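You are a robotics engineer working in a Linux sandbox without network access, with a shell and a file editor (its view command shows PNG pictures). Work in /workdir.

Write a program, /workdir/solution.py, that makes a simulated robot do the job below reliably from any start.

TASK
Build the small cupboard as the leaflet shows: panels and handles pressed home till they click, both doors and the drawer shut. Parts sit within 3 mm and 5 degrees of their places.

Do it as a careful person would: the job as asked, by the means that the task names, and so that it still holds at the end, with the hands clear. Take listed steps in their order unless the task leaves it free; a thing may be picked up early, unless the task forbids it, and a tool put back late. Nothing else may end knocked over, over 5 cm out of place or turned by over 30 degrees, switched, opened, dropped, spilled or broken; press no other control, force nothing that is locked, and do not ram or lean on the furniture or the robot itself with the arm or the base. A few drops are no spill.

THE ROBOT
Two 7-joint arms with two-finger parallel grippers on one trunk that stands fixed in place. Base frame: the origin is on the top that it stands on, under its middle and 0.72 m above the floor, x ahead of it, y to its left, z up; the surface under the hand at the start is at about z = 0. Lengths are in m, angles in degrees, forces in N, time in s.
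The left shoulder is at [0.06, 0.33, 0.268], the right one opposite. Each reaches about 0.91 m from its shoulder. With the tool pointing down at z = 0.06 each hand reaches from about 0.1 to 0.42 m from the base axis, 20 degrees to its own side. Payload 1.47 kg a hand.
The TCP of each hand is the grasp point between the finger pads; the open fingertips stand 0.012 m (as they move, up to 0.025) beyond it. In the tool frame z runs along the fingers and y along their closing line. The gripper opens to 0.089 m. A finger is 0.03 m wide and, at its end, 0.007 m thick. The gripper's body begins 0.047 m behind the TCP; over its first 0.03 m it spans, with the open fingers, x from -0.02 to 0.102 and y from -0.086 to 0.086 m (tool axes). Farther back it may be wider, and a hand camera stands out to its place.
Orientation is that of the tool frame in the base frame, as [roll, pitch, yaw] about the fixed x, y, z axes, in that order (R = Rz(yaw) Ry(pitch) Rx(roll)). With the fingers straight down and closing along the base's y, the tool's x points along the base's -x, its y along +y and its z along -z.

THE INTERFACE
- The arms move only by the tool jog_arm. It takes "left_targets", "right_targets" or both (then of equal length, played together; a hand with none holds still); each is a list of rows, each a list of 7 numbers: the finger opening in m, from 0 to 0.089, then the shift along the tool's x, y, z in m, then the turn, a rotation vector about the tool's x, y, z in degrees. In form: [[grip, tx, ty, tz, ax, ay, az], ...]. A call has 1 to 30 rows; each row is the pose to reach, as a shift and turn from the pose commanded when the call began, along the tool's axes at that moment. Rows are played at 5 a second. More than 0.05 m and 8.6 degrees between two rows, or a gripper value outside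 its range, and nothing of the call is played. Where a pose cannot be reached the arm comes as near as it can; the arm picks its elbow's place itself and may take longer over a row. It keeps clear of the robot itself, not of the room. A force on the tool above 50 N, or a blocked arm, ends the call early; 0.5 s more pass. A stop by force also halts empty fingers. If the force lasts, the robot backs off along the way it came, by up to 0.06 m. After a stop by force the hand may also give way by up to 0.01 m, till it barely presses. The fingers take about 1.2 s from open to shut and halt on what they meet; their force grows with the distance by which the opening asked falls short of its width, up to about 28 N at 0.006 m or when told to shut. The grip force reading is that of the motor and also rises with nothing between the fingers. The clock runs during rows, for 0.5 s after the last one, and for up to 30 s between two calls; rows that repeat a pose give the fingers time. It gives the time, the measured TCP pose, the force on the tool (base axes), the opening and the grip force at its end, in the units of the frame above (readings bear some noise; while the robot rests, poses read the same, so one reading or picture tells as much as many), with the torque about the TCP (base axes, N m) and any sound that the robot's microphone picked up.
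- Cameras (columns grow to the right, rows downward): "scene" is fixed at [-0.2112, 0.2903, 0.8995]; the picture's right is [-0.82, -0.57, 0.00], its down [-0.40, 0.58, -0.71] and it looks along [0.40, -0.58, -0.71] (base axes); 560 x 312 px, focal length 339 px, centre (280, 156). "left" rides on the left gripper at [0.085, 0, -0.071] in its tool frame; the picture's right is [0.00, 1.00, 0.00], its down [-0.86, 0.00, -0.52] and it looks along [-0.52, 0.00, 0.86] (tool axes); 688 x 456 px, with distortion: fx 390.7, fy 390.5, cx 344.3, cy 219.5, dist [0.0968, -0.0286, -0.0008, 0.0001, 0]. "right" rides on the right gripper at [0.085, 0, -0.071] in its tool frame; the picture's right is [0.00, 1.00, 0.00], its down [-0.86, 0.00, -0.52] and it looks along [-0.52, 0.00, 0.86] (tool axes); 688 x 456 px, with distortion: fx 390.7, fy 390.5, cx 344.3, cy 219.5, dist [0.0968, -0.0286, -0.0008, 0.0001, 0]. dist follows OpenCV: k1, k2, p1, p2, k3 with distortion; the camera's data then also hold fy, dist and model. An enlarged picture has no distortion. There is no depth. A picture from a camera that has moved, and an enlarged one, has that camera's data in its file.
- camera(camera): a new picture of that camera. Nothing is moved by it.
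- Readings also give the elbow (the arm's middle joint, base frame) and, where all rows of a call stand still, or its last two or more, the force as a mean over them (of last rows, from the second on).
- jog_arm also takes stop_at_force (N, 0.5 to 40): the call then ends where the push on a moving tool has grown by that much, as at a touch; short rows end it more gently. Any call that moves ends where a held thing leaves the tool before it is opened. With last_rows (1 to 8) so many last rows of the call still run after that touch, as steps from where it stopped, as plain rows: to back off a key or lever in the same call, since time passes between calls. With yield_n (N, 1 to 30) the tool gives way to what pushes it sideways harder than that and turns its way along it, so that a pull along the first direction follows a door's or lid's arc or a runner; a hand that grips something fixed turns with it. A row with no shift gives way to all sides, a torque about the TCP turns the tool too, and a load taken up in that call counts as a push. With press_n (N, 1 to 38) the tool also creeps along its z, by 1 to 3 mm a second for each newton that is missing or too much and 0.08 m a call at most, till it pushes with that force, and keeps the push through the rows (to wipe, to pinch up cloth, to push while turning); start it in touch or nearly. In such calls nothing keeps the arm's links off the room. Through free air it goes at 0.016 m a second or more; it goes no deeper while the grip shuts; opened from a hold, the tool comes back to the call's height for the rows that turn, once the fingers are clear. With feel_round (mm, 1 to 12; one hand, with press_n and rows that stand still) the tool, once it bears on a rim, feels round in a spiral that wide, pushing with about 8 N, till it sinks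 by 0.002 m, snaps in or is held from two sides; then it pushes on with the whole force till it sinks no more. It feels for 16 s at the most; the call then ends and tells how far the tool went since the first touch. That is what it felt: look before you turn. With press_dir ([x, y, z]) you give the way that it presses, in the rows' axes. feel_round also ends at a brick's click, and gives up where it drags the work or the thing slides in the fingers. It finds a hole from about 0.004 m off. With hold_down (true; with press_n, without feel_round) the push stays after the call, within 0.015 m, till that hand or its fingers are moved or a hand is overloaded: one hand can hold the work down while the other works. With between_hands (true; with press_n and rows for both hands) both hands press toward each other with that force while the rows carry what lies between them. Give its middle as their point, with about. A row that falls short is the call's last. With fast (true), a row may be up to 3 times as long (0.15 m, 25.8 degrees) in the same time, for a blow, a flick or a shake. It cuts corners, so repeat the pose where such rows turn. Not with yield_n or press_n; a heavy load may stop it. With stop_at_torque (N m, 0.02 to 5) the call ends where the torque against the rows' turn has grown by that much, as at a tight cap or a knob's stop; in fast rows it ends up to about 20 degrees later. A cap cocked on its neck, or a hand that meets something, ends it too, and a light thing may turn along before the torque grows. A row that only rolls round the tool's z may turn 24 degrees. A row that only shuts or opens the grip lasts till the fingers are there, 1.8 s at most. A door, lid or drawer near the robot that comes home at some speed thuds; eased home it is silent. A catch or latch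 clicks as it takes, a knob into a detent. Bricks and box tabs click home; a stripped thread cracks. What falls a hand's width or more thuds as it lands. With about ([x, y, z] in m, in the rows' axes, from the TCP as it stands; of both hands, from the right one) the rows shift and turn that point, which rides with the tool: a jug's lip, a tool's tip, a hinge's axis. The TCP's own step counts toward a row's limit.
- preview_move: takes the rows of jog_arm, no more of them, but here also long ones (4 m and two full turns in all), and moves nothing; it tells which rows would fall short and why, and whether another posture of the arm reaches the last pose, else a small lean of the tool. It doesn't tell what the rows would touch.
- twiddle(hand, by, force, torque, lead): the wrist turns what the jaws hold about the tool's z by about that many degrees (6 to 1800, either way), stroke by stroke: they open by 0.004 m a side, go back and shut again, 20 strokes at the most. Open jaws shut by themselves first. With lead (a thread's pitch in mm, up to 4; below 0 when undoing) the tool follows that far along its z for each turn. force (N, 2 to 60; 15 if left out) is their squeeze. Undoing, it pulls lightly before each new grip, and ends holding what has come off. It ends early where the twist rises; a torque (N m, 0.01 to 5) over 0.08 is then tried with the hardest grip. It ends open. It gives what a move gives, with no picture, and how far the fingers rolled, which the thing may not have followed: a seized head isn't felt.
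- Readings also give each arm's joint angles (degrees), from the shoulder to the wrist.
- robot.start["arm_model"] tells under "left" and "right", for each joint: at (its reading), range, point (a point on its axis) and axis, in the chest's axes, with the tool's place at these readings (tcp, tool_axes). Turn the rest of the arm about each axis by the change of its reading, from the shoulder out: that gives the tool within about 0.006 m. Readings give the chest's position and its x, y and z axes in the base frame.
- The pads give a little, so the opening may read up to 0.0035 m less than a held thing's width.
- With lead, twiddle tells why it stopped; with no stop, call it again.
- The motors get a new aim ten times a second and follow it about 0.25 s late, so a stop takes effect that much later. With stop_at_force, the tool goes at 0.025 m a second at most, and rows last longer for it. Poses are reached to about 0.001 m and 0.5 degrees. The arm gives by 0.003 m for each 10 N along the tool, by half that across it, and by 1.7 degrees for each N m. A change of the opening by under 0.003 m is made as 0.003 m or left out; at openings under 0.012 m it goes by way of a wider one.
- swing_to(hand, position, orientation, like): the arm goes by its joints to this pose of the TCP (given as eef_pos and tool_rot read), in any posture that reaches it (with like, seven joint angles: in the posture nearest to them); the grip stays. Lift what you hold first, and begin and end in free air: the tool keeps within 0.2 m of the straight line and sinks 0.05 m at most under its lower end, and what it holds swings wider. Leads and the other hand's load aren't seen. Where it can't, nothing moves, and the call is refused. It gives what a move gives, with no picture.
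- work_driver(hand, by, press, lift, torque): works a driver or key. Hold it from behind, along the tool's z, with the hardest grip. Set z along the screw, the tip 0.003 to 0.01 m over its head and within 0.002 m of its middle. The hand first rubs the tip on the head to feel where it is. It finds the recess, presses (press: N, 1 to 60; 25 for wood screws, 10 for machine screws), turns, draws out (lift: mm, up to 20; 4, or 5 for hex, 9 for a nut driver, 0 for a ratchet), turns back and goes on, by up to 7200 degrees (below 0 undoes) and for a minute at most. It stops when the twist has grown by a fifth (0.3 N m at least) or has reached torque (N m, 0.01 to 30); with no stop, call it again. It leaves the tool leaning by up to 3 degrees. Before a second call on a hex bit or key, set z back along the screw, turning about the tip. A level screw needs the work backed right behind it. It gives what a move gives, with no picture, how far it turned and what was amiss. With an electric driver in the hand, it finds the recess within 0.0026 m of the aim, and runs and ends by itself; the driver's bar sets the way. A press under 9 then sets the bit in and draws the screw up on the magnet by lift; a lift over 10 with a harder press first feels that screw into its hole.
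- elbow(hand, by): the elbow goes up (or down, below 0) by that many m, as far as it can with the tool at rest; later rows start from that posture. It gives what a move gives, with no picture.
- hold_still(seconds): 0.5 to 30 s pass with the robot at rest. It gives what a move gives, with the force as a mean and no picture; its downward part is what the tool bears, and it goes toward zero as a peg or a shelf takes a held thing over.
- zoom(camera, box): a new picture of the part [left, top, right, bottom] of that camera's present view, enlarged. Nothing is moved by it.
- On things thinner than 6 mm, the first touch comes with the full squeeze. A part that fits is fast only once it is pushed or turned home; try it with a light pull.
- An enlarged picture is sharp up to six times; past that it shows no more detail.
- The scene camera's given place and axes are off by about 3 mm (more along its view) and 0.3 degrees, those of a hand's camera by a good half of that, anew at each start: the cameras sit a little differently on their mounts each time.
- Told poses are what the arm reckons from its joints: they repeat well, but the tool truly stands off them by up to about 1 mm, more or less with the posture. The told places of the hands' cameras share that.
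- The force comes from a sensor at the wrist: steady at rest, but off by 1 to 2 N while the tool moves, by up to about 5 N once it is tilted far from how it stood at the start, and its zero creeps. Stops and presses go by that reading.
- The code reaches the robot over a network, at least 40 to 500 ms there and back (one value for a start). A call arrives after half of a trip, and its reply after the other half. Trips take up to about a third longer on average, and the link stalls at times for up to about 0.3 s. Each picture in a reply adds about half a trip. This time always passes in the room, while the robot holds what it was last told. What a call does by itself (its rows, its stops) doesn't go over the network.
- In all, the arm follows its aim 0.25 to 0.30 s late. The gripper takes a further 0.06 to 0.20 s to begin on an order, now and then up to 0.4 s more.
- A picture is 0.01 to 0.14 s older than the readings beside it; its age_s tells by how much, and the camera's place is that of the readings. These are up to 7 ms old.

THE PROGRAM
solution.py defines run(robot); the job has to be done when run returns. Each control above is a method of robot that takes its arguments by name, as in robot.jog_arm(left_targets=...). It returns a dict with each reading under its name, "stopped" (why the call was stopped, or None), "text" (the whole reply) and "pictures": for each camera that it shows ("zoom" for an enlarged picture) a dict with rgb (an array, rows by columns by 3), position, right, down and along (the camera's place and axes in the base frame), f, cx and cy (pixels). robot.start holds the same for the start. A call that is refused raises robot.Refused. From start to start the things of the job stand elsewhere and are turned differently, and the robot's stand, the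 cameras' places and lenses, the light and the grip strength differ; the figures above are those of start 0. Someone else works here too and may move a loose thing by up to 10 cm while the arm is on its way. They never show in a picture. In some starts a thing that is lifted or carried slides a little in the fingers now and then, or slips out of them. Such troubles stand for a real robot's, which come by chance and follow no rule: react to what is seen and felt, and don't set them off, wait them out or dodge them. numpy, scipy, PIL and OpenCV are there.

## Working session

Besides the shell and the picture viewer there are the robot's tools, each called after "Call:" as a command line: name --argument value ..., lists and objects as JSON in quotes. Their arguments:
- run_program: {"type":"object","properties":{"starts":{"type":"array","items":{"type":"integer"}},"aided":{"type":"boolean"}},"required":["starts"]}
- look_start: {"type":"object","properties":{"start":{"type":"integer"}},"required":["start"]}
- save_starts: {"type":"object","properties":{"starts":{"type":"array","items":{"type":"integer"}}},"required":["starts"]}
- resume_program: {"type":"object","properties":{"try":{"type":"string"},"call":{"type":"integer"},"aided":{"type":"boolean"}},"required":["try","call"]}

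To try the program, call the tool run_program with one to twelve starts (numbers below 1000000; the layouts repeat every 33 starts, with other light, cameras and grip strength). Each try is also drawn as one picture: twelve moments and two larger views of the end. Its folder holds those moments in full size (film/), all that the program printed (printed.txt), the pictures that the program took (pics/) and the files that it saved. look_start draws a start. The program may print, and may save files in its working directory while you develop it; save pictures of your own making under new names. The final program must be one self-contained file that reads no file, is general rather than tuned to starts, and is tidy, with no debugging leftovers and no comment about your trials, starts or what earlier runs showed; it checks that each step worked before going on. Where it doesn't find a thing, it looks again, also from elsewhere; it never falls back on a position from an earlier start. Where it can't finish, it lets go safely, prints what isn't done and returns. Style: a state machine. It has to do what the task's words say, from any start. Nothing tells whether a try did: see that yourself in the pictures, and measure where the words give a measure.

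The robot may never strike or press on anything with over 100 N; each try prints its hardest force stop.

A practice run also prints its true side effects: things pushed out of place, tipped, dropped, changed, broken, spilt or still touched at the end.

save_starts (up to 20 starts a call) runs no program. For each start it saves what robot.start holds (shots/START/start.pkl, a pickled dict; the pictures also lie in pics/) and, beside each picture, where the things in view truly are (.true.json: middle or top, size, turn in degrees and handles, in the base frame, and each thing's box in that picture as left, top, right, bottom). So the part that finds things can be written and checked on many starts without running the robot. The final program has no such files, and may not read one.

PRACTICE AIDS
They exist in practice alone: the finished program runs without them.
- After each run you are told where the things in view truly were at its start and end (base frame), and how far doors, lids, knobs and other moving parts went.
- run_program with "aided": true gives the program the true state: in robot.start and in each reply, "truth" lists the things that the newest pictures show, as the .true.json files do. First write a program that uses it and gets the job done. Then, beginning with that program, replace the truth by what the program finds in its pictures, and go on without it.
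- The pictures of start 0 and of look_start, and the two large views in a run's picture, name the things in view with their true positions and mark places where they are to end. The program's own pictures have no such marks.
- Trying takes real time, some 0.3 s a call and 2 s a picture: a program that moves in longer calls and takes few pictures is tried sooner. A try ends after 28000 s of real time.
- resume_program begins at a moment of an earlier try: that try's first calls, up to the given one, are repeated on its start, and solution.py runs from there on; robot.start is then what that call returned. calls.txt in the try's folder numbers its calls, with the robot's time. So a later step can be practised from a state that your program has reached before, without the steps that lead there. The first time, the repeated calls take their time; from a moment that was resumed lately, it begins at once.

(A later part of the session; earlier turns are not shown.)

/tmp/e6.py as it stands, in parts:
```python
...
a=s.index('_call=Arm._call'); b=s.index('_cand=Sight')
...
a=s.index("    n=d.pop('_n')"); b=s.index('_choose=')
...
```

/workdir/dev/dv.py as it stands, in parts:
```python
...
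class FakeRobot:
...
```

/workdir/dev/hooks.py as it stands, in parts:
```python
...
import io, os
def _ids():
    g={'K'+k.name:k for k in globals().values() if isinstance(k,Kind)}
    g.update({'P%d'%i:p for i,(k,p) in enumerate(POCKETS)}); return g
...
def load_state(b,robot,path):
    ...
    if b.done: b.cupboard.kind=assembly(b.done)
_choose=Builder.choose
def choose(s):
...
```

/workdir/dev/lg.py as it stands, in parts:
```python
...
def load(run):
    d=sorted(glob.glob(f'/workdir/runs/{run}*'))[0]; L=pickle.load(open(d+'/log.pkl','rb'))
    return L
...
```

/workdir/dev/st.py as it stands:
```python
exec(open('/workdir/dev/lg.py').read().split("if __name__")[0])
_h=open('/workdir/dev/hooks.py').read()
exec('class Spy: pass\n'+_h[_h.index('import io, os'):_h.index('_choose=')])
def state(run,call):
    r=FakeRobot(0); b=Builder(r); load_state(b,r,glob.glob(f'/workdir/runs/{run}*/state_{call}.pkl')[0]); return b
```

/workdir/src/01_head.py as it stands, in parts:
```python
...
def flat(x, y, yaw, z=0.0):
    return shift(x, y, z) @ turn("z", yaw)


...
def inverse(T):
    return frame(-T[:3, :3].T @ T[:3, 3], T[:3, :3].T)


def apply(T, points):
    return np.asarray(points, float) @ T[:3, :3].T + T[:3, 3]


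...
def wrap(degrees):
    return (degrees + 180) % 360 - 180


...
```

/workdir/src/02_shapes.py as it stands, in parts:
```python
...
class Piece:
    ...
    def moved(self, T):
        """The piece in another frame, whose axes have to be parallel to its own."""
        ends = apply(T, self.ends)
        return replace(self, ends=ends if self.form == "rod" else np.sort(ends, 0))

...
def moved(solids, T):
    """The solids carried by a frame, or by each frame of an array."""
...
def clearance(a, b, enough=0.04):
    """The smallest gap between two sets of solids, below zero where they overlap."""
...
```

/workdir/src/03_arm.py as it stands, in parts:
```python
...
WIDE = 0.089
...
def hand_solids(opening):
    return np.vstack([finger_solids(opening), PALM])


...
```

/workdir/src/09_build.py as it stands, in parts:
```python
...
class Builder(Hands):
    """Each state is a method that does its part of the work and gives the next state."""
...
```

View /workdir/dev/m.png

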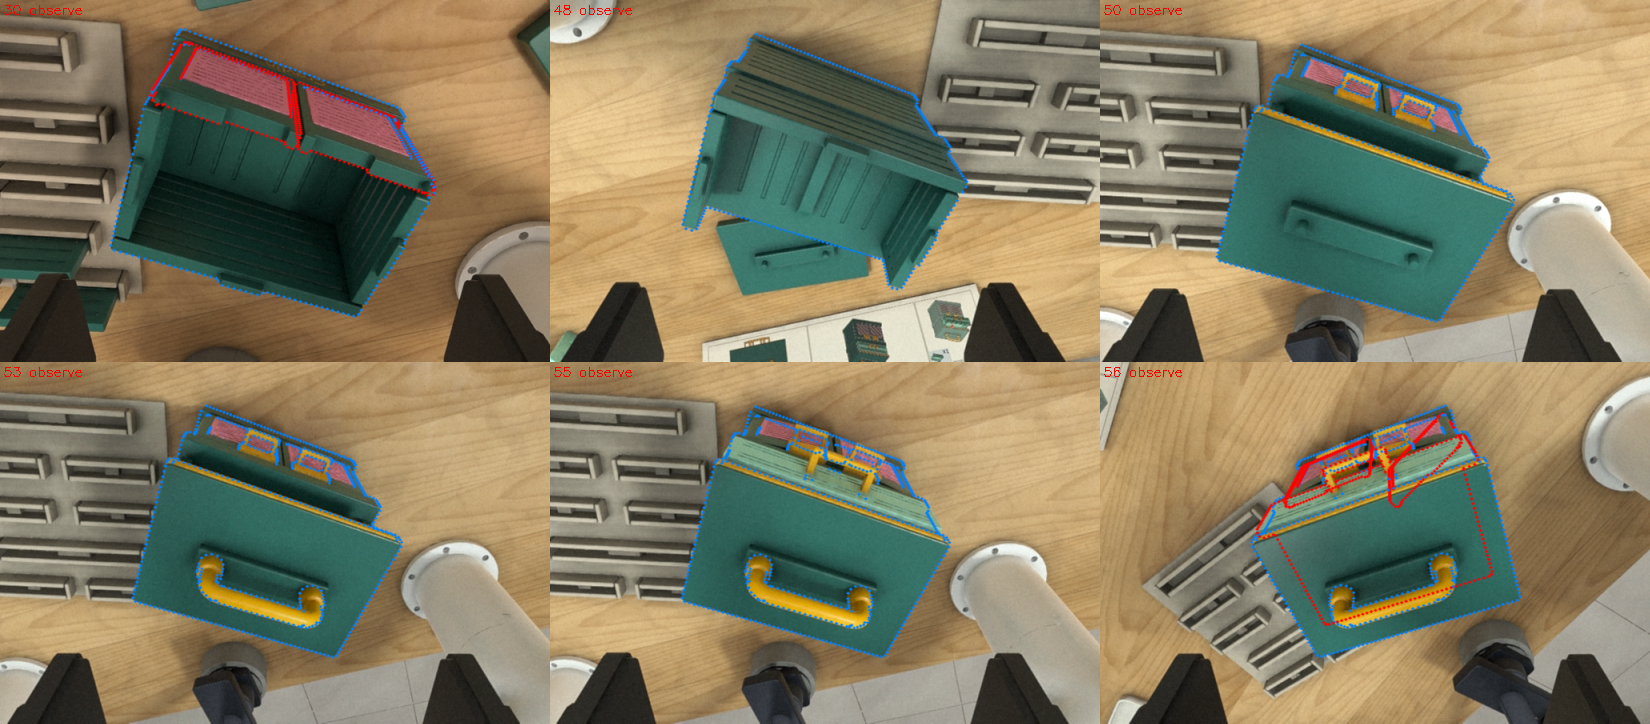

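```bash
cd /workdir; cat > /tmp/a.py <<'E'
exec(open('/workdir/dev/lg.py').read().split("if __name__")[0])
L=load('027_start109')
for e in L[50:]:
    T=e['truth']; p=[t for t in T if 'plinth' in t['name']]
    if not p: continue
    P=flat(*p[0]['centre'][:2],p[0]['yaw'])
    print(e['n'],e['call'],np.array(p[0]['centre'])*1000,p[0]['yaw'],[(t['name'][:8],(apply(inverse(P),t['centre'])*1000).round(1).tolist(),round(wrap(t['yaw']-p[0]['yaw']),1)) for t in T if 'pink' in t['name'] or 'drawer' in t['name']])
E
python /tmp/a.py; grep -n -A200 'observe drawer' runs/027_start109/out.txt | cut -c1-200 | head -90
```

```text
50 478 [ 269. -132.   14.] 53.0 [('left sma', [-43.3, -53.9, 71.0], -1.0), ('right sm', [42.3, -54.5, 71.0], 0.0), ('small dr', [-193.2, -531.2, 27.0], 148.0)]
51 483 [ 269. -132.   14.] 53.0 [('left sma', [-43.3, -53.9, 71.0], -1.0), ('right sm', [42.3, -54.5, 71.0], 0.0), ('small dr', [-193.2, -531.2, 27.0], 148.0)]
52 502 [ 269. -132.   14.] 53.0 [('left sma', [-43.3, -53.9, 71.0], -1.0), ('right sm', [42.3, -54.5, 71.0], 0.0), ('small dr', [-193.2, -531.2, 27.0], 148.0)]
53 523 [ 269. -132.   14.] 53.0 [('left sma', [-43.3, -53.9, 71.0], -1.0), ('right sm', [42.3, -54.5, 71.0], 0.0), ('small dr', [-193.2, -531.2, 27.0], 148.0)]
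54 526 [ 269. -132.   14.] 53.0 [('left sma', [-43.3, -53.9, 71.0], -1.0), ('right sm', [42.3, -54.5, 71.0], 0.0), ('small dr', [-193.2, -531.2, 27.0], 148.0)]
55 593 [ 269. -132.   14.] 53.0 [('left sma', [-43.7, -56.7, 71.0], -6.0), ('right sm', [43.3, -57.5, 71.0], 6.0), ('small dr', [1.2, -21.6, 170.0], 0.0)]
56 595 [ 269. -132.   14.] 53.0 [('left sma', [-43.7, -56.7, 71.0], -6.0), ('right sm', [43.3, -57.5, 71.0], 6.0), ('small dr', [1.2, -21.6, 170.0], 0.0)]
57 614 [ 269. -132.   14.] 53.0 [('left sma', [-43.7, -56.7, 71.0], -6.0), ('right sm', [43.3, -57.5, 71.0], 6.0), ('small dr', [1.4, -15.2, 170.0], 0.0)]
224:  v54 r observe drawer [-2.6  2.9  0. ] [ 0.   0.  -4.5] q0.97 err [-0.6  1.1] -0.5 
225-   #538 r slide_drawer z202.6 F[-0.1 -2.  -1.2] w8.1  
226-   #539 r slide_drawer z203.2 F[-0.3 -1.4 -1.1] w8.1   T [20. -9. -2.] [ 401.8 -233.4]
227-   #540 r slide_drawer z202.9 F[-0.3 -1.3 -0.7] w8.1   T [19. -8. -3.] [ 400.1 -231.8]
228-   #541 r slide_drawer z203.3 F[-0.3 -1.4 -0.7] w8.1   T [21. -8. -2.] [ 399.8 -231.1]
229-   #542 r slide_drawer z203.0 F[-0.2 -1.4 -0.5] w8.1   T [20. -8. -2.] [ 398.3 -230.6]
230-   #543 r slide_drawer z202.8 F[-0.1 -1.2 -0.8] w8.1   T [18. -5. -3.] [ 396.8 -230. ]
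231-   #544 r slide_drawer z202.8 F[ 0.2 -1.3 -0.6] w8.1   T [19. -1. -2.] [ 396.3 -227.9]
232-   #545 r slide_drawer z203.1 F[-0.3 -1.5 -0.8] w8.1   T [22. -8. -3.] [ 394.7 -227.4]
233-   #546 r slide_drawer z202.6 F[-0.2 -1.  -1. ] w8.1   T [15. -7. -2.] [ 393.5 -227. ]
234-   #547 r slide_drawer z202.7 F[-0.3 -1.5 -0.8] w8.1   T [22. -8. -3.] [ 392.5 -225.2]
235-   #548 r slide_drawer z203.4 F[-0.5 -1.6 -0.7] w8.1   T [ 23. -10.  -3.] [ 391.2 -224.8]
236-   #549 r slide_drawer z202.6 F[-0.3 -1.8 -1. ] w8.1   T [27. -8. -2.] [ 389.9 -224.4]
237-   #550 r slide_drawer z203.4 F[ 0.  -1.6 -1. ] w8.1   T [24. -4. -3.] [ 389.7 -223.3]
238-   #551 r slide_drawer z202.6 F[ 0.  -1.6 -0.8] w8.1   T [23. -4. -3.] [ 387.6 -221.9]
239-   #552 r slide_drawer z203.0 F[-0.5 -1.5 -0.8] w8.1   T [ 22. -11.  -3.] [ 387.1 -221.1]
240-   #553 r slide_drawer z202.7 F[-0.4 -1.5 -1. ] w8.1   T [21. -9. -3.] [ 385.8 -220.7]
241-   #554 r slide_drawer z203.1 F[-0.6 -1.5 -0.7] w8.1   T [ 22. -13.  -3.] [ 384.  -219.4]
242-   #555 r slide_drawer z202.5 F[-0.2 -1.8 -0.8] w8.1   T [25. -7. -3.] [ 383.7 -218.5]
243-   #556 r slide_drawer z203.1 F[-0.4 -1.4 -0.7] w8.1   T [ 20. -10.  -3.] [ 382.2 -218.2]
244-   #557 r slide_drawer z202.8 F[ 0.1 -3.4 -0.5] w8.1   T [ 16. -10.  -3.] [ 380.6 -216.8]
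245-   #558 r slide_drawer z202.7 F[-0.9 -2.6 -0.7] w8.1   T [17. -8.  7.] [ 379.3 -215.6]
246-   #559 r slide_drawer z203.3 F[-0.4 -2.  -0.8] w8.1   T [ 30. -10.  -3.] [ 375.8 -213.3]
247-   #560 r slide_drawer z202.8 F[-0.3 -1.9 -0.7] w8.1   T [28. -9. -3.] [ 372.2 -210.4]
248-   #561 r slide_drawer z203.2 F[-0.3 -1.5 -1. ] w8.1   T [22. -9. -2.] [ 368.7 -207.6]
249-   #562 r slide_drawer z202.7 F[-0.3 -1.7 -0.8] w8.1   T [25. -8. -2.] [ 365.1 -204.7]
250-   #563 r slide_drawer z203.1 F[-0.4 -1.9 -0.9] w8.1   T [26. -9. -2.] [ 361.5 -202. ]
251-   #564 r slide_drawer z202.6 F[-0.6 -1.8 -0.8] w8.1   T [ 26. -11.  -2.] [ 358.  -199.5]
252-   #565 r slide_drawer z202.8 F[-0.3 -1.6 -1.2] w8.1   T [19. -3.  0.] [ 354.6 -196.4]
253-   #566 r slide_drawer z202.3 F[-0.5 -1.6 -1.1] w8.1   T [19. -8.  1.] [ 351.  -193.5]
254-   #567 r slide_drawer z202.8 F[-0.1 -1.6 -1.3] w8.1   T [23. -4. -3.] [ 347.3 -191.3]
255-   #568 r slide_drawer z202.7 F[-0.7 -1.8 -0.9] w8.1   T [21. -8.  1.] [ 343.9 -188.2]
256-   #575 r shut z193.1 F[ 0.1 -1.7  0.1] w0.0   T [28.  0. -7.] [ 377.1 -213.3]
257-   #576 r shut z193.2 F[-0.5 -1.9  0.2] w0.0   T [29. -9. -8.] [ 372.9 -209.9]
258-   #577 r shut z192.7 F[-0.4 -2.1 -0.1] w0.0   T [31. -7. -9.] [ 367.9 -206.2]
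259-   #578 r shut z192.9 F[-0.2 -1.9  0.3] w0.0   T [26. -6. -8.] [ 363.6 -202.9]
260-   #579 r shut z192.1 F[-0.1 -1.8  0.2] w0.0   T [28. -2. -7.] [ 359.2 -200.1]
261-   #580 r shut z192.3 F[-0.5 -1.6  0.1] w0.0   T [27. -8. -8.] [ 354.2 -196.4]
262-   #581 r shut z192.1 F[ 0.  -1.7 -0.5] w0.0   T [27. -2. -7.] [ 350.9 -192.6]
263-   #582 r shut z192.2 F[ 0.  -1.7  0. ] w0.0   T [25. -7. -8.] [ 345.9 -189.6]
264-   #583 r shut z192.4 F[-0.2 -1.8 -0.1] w0.0   T [27. -4. -7.] [ 345.4 -188.6]
265-   #584 r shut z192.1 F[-0.3 -1.7 -0.1] w0.0   T [27. -5. -8.] [ 343.9 -187.3]
266-   #585 r shut z192.4 F[ 0.3 -1.6  0. ] w0.0   T [25. -1. -7.] [ 342.3 -186.8]
267-   #586 r shut z191.9 F[-0.1 -1.5 -0.3] w0.0   T [24. -4. -8.] [ 341.  -186.1]
268-   #587 r shut z192.3 F[ 0.1 -2.  -0.2] w0.0   T [27. -6. -7.] [ 340.4 -184.5]
269-   #588 r shut z192.4 F[ 2.  -3.5 -0.1] w0.0   T [24. -6. -5.] [ 339.7 -184.5]
270-The drawer is in.
271-  v55 r observe cupboard [0.5 0.3 0. ] [0.  0.  0.3] q0.62 err [ 1.6 -2.5] -0.4 NOT SEEN
272-  v56 r observe cupboard [0.  0.1 0. ] [0.  0.  0.2] q0.63 err [ 1.1 -2.7] -0.4 
273-  v56 check left door [-3.9 17.   0. ] [ 0.   0.  27.1] q0.29
274-  v56 check right door [ 0.3 -1.5  0. ] [0. 0. 2.] q0.20
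275-  v56 check drawer [ 0.8 -5.9 -0. ] [ 0.  0. -0.] q0.98
276-Trouble: the drawer stands ajar.
277-   #601 r shut z191.7 F[-0.1 -1.9 -0.1] w0.0   T [30. -3. -2.] [ 356.8 -196.5]
278-   #602 r shut z191.8 F[-0.2 -1.6  0. ] w0.0   T [26. -4. -2.] [ 353.3 -194.1]
279-   #603 r shut z191.5 F[-0.2 -1.7  0.3] w0.0   T [27. -4. -3.] [ 349.4 -190.9]
280-   #604 r shut z191.9 F[ 0.2 -1.5  0.1] w0.0   T [22. -4. -3.] [ 348.2 -190.5]
281-   #605 r shut z192.0 F[ 0.2 -1.5 -0.1] w0.0   T [23. -2. -3.] [ 346.7 -189.9]
282-   #606 r shut z191.7 F[ 0.1 -1.5  0. ] w0.0   T [23. -2. -2.] [ 345.9 -188.1]
283-   #607 r shut z191.8 F[ 0.5 -1.3 -0.3] w0.0   T [19.  3. -3.] [ 344.4 -187.3]
284-   #608 r shut z191.7 F[ 0.3 -1.5 -0.2] w0.0   T [24. -2. -2.] [ 343.4 -186.7]
285-   #609 r shut z191.7 F[ 1.3 -3.7 -0.1] w0.0   T [18. -4. -1.] [ 343.4 -186.6]
286-The drawer is in.
287-  v57 r observe cupboard [0.4 0.5 0. ] [ 0.  0. -0.] q0.63 err [ 1.5 -2.2] -0.4 
288-  v57 check left door [-0.4 -1.2  0. ] [ 0.   0.  -1.5] q0.58
289-  v57 check right door [ 3.9 16.6  0. ] [  0.    0.  -26.5] q0.46
290-  v57 check drawer [ 1.1  0.8 -0. ] [ 0.  0. -0.] q0.94
291-   truth: cup [ 2.7 -0.2] -0.4 | left pink [-43.7 -56.7  71. ] y-6 t0 | right pin [ 43.3 -57.5  71. ] y6 t0 | drawer [  1.4 -15.2 170. ] y0 t0
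292-The cupboard is built.
293-END calls 617 clock 1098 real 1870 cpu 103 views 58
```

```bash
cd /workdir; sed -n 585,596p runs/027_start109/calls.txt | cut -c1-260; ls runs/027_start109 | head -50; cat > /tmp/a.py <<'E'
exec(open('/workdir/dev/lg.py').read().split("if __name__")[0])
import json
for f in sorted(glob.glob('/workdir/runs/027_start109/*')):
    if 'state' not in f: print(f)
E
python /tmp/a.py
```

```text
585 1043.2 s jog_arm
586 1044.3 s jog_arm
587 1045.3 s jog_arm
588 1046.3 s jog_arm
589 1047.4 s jog_arm
590 1050.0 s jog_arm
591 1051.7 s jog_arm
592 1054.2 s swing_to
593 1054.3 s zoom
594 1058.3 s swing_to
595 1058.4 s zoom
596 1065.7 s jog_arm
calls.txt
film
film.png
log.pkl
out.txt
pics
printed.txt
solution.py
state_100.pkl
state_119.pkl
state_122.pkl
state_143.pkl
state_146.pkl
state_165.pkl
state_169.pkl
state_216.pkl
state_220.pkl
state_227.pkl
state_250.pkl
state_253.pkl
state_277.pkl
state_280.pkl
state_29.pkl
state_303.pkl
state_306.pkl
state_308.pkl
state_360.pkl
state_363.pkl
state_386.pkl
state_390.pkl
state_410.pkl
state_413.pkl
state_447.pkl
state_451.pkl
state_475.pkl
state_478.pkl
state_496.pkl
state_520.pkl
state_523.pkl
state_570.pkl
state_589.pkl
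state_595.pkl
state_61.pkl
state_610.pkl
state_614.pkl
state_81.pkl
state_85.pkl
state_97.pkl
/workdir/runs/027_start109/calls.txt
/workdir/runs/027_start109/film
/workdir/runs/027_start109/film.png
/workdir/runs/027_start109/log.pkl
/workdir/runs/027_start109/out.txt
/workdir/runs/027_start109/pics
/workdir/runs/027_start109/printed.txt
/workdir/runs/027_start109/solution.py
```

```bash
cd /workdir; cat > dev/state.py <<'E'
exec(open('/workdir/dev/lg.py').read().split("if __name__")[0])
import io,os,traceback
H=open('/workdir/dev/hooks.py').read()
class Spy: pass
exec(H[H.index('def _ids'):H.index('_choose=')])
def state(run,call):
    r=FakeRobot(0); b=Builder(r); load_state(b,r,glob.glob(f'/workdir/runs/{run}*/state_{call}.pkl')[0]); return b
E
cat > /tmp/a.py <<'E'
exec(open('/workdir/dev/state.py').read())
for c in (589,610):
    b=state('027_start109',c); a=b.right
    print((inverse(b.cupboard.pose)@a.pose).round(3), clearance(moved(hand_solids(WIDE),a.pose),b.cupboard.solids)*1000)
E
python /tmp/a.py
```

```text
[[ 1.   -0.    0.   -0.  ]
 [-0.   -0.98  0.21 -0.1 ]
 [ 0.   -0.21 -0.98  0.19]
 [ 0.    0.    0.    1.  ]] -15.575363724241027
[[-0.   -1.    0.    0.  ]
 [-1.    0.    0.   -0.1 ]
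 [-0.   -0.   -1.    0.19]
 [ 0.    0.    0.    1.  ]] 21.842252615008807
```

```bash
cd /workdir; cat dev/dry.py dev/dryall.sh dev/t13.py | cut -c1-260
```

```text
# kinematic dry run of the whole Builder; perception stubbed by truth
exec(open('/workdir/dev/t13.py').read().split("if __name__")[0])
import traceback
class Sim(FakeRobot):
    def __init__(s,start):
        super().__init__(start); s.t=0; s.n=0; s.notes=[]; s.grasp=None; s.vias=0
    def bind(s,b): s.b=b; s.q={a.side:a.joints.copy() for a in b.arms}; s.cmd={a.side:a.pose.copy() for a in b.arms}; s.w={a.side:a.width for a in b.arms}; s.arm={a.side:a for a in b.arms}
    def reply(s,side,pose):
        s.n+=1
        return {f'{side}_eef_pos':pose[:3,3],f'{side}_tool_rot':Rotation.from_matrix(pose[:3,:3]).as_euler('xyz',degrees=True),f'{side}_joint angles':s.q[side],f'{side}_width':s.w[side],f'{side}_ft_force':np.zeros(3),f'{side}_torque':np.zeros(3)}
    def ik(s,a,q,T):
        for _ in range(25):
            F=a.frames(q); e=np.r_[(T-F[7])[:3,3],.3*rotation_vector(T@inverse(F[7]))]
            if np.abs(e).max()<2e-4: break
            ax=np.array([f[:3,2-k%2] for k,f in enumerate(F[:7])])*a.signs[:,None]
            J=np.c_[np.cross(ax,F[7][:3,3]-np.array([f[:3,3] for f in F[:7]])),.3*ax].T
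            d=J.T@np.linalg.solve(J@J.T+1e-4*np.eye(6),e)
            J=J*~(((q<=a.limits[0]-5)&(d<0))|((q>=a.limits[1]+5)&(d>0))); d=J.T@np.linalg.solve(J@J.T+1e-4*np.eye(6),e)
            q=np.clip(q+np.clip(np.degrees(d),-10,10),a.limits[0]-5,a.limits[1]+5)
        return q,np.abs(e).max()
    def note(s,x):
        x+=' in '+'>'.join(f.name for f in traceback.extract_stack() if f.filename=='<string>' and f.name not in('note','_call','jog','jog_arm','run','<module>','one'))+' '+s.b.step.kind.name if s.b.steps else ''
        if x not in s.notes: s.notes.append(x)
    def jog_arm(s,left_targets=None,right_targets=None,**k):
        side='left' if left_targets else 'right'; rows=left_targets or right_targets; a=s.arm[side]; base=s.cmd[side]; prev=base; Q=[]
        for r in rows:
            T=base@twist(np.r_[r[1:4],np.radians(r[4:7])]); d,an=gap(prev,T); assert d<=.05 and an<=8.6,(d,an); prev=T
            s.q[side],e=s.ik(a,s.q[side],T); Q.append(s.q[side]); s.t+=max(.2,d/.025 if 'stop_at_force' in k else 0)
            if e>.002: s.note('SHORT')
        if not a.fits(np.array(Q),a.hand(),s.b.obstacles(a,[s.b.move.thing] if s.b.move else []),0): s.note('LINKS')
        s.cmd[side]=T; s.t+=.9; s.w[side]=max(rows[-1][0],s.grasp.width if s.grasp and s.b.move.arm is a else 0)
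        return s.reply(side,T)
    def swing_to(s,hand,position,orientation,like):
        s.t+=1.2+np.abs(s.q[hand]-like).max()/70; s.q[hand]=np.array(like); s.cmd[hand]=frame(position,Rotation.from_euler('xyz',orientation,degrees=True).as_matrix()); return s.reply(hand,s.cmd[hand])
locate=lambda shape,guess,*a:(1,guess)
class Dry(Builder):
    def view(s,*a,**k): s.robot.t+=1; s.views+=1
    def observe(s,thing,arm): s.view(); s.note(thing,thing.pose,arm); return True
    def calibrate(s,arm):
        v,t=max([(s.vantages(t,[arm]),t) for t in s.standing() if t is s.cupboard or t.kind in BOARDS],key=lambda o:(min(len(o[0]),3),o[1] is s.cupboard))
        if len(v)<3: s.robot.note('CAL%d'%len(v))
        s.circle(v,None,4); arm.lens.calibrated=True
    def check(s):
        if s.done[-1].kind in(*DOORS,CLIP,DRAWER) and not s.vantages(s.cupboard,sides=FRONT): s.robot.note('NOFRONT')
        if s.done[-1].kind in(RIGHT_DOOR,DRAWER):
            for st in s.done[3:5]:
                t=Thing(st.kind,s.cupboard.pose@st.seat); trav=s.travel; s.travel=lambda *a,**k:1/0
                try: s.point_at(t,apply(t.pose,np.array(st.spots[0])*MM),t.pose[:3,1],0,(0,12,25,45,65)); s.robot.note('NODOORPOKE')
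                except ZeroDivisionError: pass
                del s.travel
        return super().check()
    def point_at(s,*a):
        r=super().point_at(*a)
        if r is None and a[0].kind is DRAWER: s.robot.note('NOPOKE')
        return r
    def recover(s): s.robot.notes.append('  at '+' > '.join(f.name for f in traceback.extract_tb(s.tb))); return super().recover()
    def look_around(s):
        s.overview(); W=s.W; s.things,s.insert,s.cupboard,s.fixed,s.floor,s.bare=W.things,W.insert,W.cupboard,W.fixed,W.floor,W.bare
        for t in s.things:
            if t.kind in BOARDS: s.look(*s.vantages(t)[0])
        s.surveyed=True; return s.choose
    def choose(s):
        while s.surveyed and s.steps and not s.count(s.step.kind): s.done.append(s.steps.pop(0)); s.cupboard.kind=assembly(s.done); s.out+='? '
        return super().choose()
    def take(s,m):
        s.robot.grasp=m.grasp; super().take(m); s.out+=m.arm.side[0].upper()+('%.0f'%(m.grasp.cost*10) if m.grasp.cost else '')+('cup(%.0f,%.0f)'%(gap(m.goal,m.thing.pose)[0]*1000,gap(m.goal,m.thing.pose)[1]) if m.thing is s.cupboard else '')+(' ' if m.final e
    def let_go(s,arm): s.robot.grasp=None; super().let_go(arm)
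    def lower(s,arm,goal,shifts=None): arm.settle(arm.holding(mm(z=14)@goal)); arm.feel(arm.holding(goal)); return np.zeros(3)
    def press(s,arm,*a): s.robot.t+=5; arm.heard='snap'; return True
    def route(s,*a):
        t=time.time(); r=super().route(*a); s.robot.vias+=len(r)-2; s.slow=max(s.slow,time.time()-t); return r
def one(n,verbose=False,jitter=0):
    global print
    W=world_of(n%33)
    if W is None: print(n,'incomplete'); return
    if n>=33:
        rng=np.random.default_rng(n)
        for t in W.things:
            if t.pocket is None and t.kind not in(INSERT,LEAFLET):
                for k in range(20):
                    old=t.pose; c=frame(t.middle*[1,1,0]); t.pose=shift(*rng.uniform(-.05,.05,2))@c@turn('z',rng.uniform(-30,30))@inverse(c)@old
                    if clearance(t.solids,np.vstack([o.solids for o in W.things if o is not t]))>.015 and min(np.linalg.norm((t.middle-a.shoulder)[:2]) for a in W.arms)>(.19 if t.kind in BOARDS else .115) and t.middle[0]>.1: break
                    t.pose=old
    r=Sim(n%33); b=Dry(r); b.W=W; b.robot=r; r.bind(b); b.out=''; b.views=0; b.slow=0; t0=time.time()
    import builtins; msgs=[]; print=lambda *a,**k:(msgs.append(' '.join(map(str,a))),setattr(b,'tb',sys.exc_info()[2]))
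    try: b.run()
    except Exception: msgs.append('Trouble '+traceback.format_exc()[-600:])
    print=builtins.print
    print('%2d %s| left %d calls %d t%.0f views %d vias %d slow %.1f cpu %.0f'%(n,b.out,len(b.steps),r.n,r.t,b.views,r.vias,b.slow,time.time()-t0),*['\n      '+m for m in dict.fromkeys(r.notes+[m for m in msgs if 'Trouble' in m])],flush=True)
    return b
if __name__=='__main__':
    for n in map(int,sys.argv[1:]): one(n)
#!/bin/bash
export OMP_NUM_THREADS=1 OPENBLAS_NUM_THREADS=1; cd /workdir
(python -W ignore dev/dry.py $(seq $1 2 $2) > /tmp/a.txt & python -W ignore dev/dry.py $(seq $(($1+1)) 2 $2) > /tmp/b.txt; wait); cat /tmp/a.txt /tmp/b.txt | sed 's/calls.*slow [0-9.]*//' | cut -c1-150 > /tmp/c.txt
# offline feasibility of all steps on all layouts
exec(open('/workdir/dev/dv.py').read())
from layouts import truth
import os
def alltruth(s):
    T={}
    for t in truth(s): T[(t['name'],tuple(t['centre']))]=t
    for d in glob.glob('/workdir/runs/01[45]_*'):
        if int(d.split('start')[1])%33==s:
            for x in pickle.load(open(d+'/survey.pkl','rb')):
                for t in x[3] or []: T.setdefault((t['name'],tuple(t['centre'])),t)
    return list(T.values())
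def world_of(s):
    W=Planner(FakeRobot(s)); W.floor=.15; TT=alltruth(s); names={'small cupboard plinth':PLINTH,'small cupboard shelf':SHELF,'small cupboard top':TOP,'small drawer':DRAWER,'door handle':CLIP,'carrying handle':HANDLE,'packing insert':INSERT,'small cupboard leaf
    for t in TT:
        k=names.get(t['name'])
        if k is None: continue
        T=tpose(t)
        if k is DRAWER: T=T@mm(0,-42.4)
        if k is CLIP: T=T@mm(0,7.5)
        if k is HANDLE: T=T@mm(0,20,10.25)@turn('x',97.2)
        if k is LEAFLET: T=T@mm(0,-96)@LEAFLET_REST
        if any(o.kind is k and gap(o.pose,T)[0]<.01 for o in W.things) or sum(o.kind is k for o in W.things)>(k is CLIP): continue
        W.things.append(Thing(k,T))
    g=lambda k:next((t for t in W.things if t.kind is k),None)
    if g(INSERT) is None:
        a,b=[np.array(next(t for t in TT if t['name']==n)['centre']) for n in('tall back panel','low back panel')]; u=unit((a-b)[:2])
        W.things.append(Thing(INSERT,flat(*(a[:2]-.11*u),np.degrees(np.arctan2(u[1],u[0]))-90)))
    W.insert,W.cupboard=g(INSERT),g(PLINTH)
    if W.insert is None or W.cupboard is None: return None
    if g(LEAFLET) is None:
        xs=max(t.corners[:,0].max() for t in W.things if abs(t.middle[1]-W.cupboard.middle[1])<.3)
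        W.things.append(Thing(LEAFLET,flat(min(.57,max(.51,xs+.02)),W.cupboard.middle[1],-90)@LEAFLET_REST))
    W.things+=[Thing(k,W.insert.pose@p,p) for k,p in POCKETS]
    W.fixed=np.vstack([TABLE,solids_of(box((810,1300),2000,(0,2000)))])
    grid=ground((-0.3,-1.1),(1.1,0.9),CELL); ymin=min(t.corners[:,1].min() for t in W.things)-.03
    W.bare=grid,np.uint8((grid[...,0]>.1)&(grid[...,0]<.55)&(grid[...,1]>ymin)&(grid[...,1]<W.insert.middle[1]+.25))
    return W
if __name__=='__main__':
  for s in map(int,sys.argv[1:]) if sys.argv[1:] else range(33):
    W=world_of(s)
    if W is None: print(s,'incomplete'); continue
    out=f'{s:2d} P {W.cupboard.pose[0,3]:.2f},{W.cupboard.pose[1,3]:.2f},{yaw_of(W.cupboard.pose):.0f}: '; members=[(PLINTH,np.eye(4))]; t0=time.time()
    for st in steps_of_leaflet():
        th=next((t for t in W.things if t.kind is st.kind),None)
        if th is None: out+='? '
        else:
            try:
                for k in range(4):
                    m=W.plan(th,st); out+=m.arm.side[0].upper()+('%.0f'%(m.grasp.cost*10) if m.grasp.cost else '')+(' ' if m.final else '>'); W.cupboard.seen_by=m.arm
                    if m.final: break
                    m.thing.pose=m.goal; out+='(cup %s)'%show(m.goal)[:-10] if m.thing is W.cupboard else ''
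            except Trouble as e: out+=f'[{st.kind.name} here={len(W.holds(th,th.pose))} seat={[len(h) for p,h in W.seats(th,st)]}] '
            W.things.remove(th)
        members.append((st.kind,st.seat)); W.cupboard.kind=assembly(members)
    print(out,'%.0fs'%(time.time()-t0),flush=True)
```

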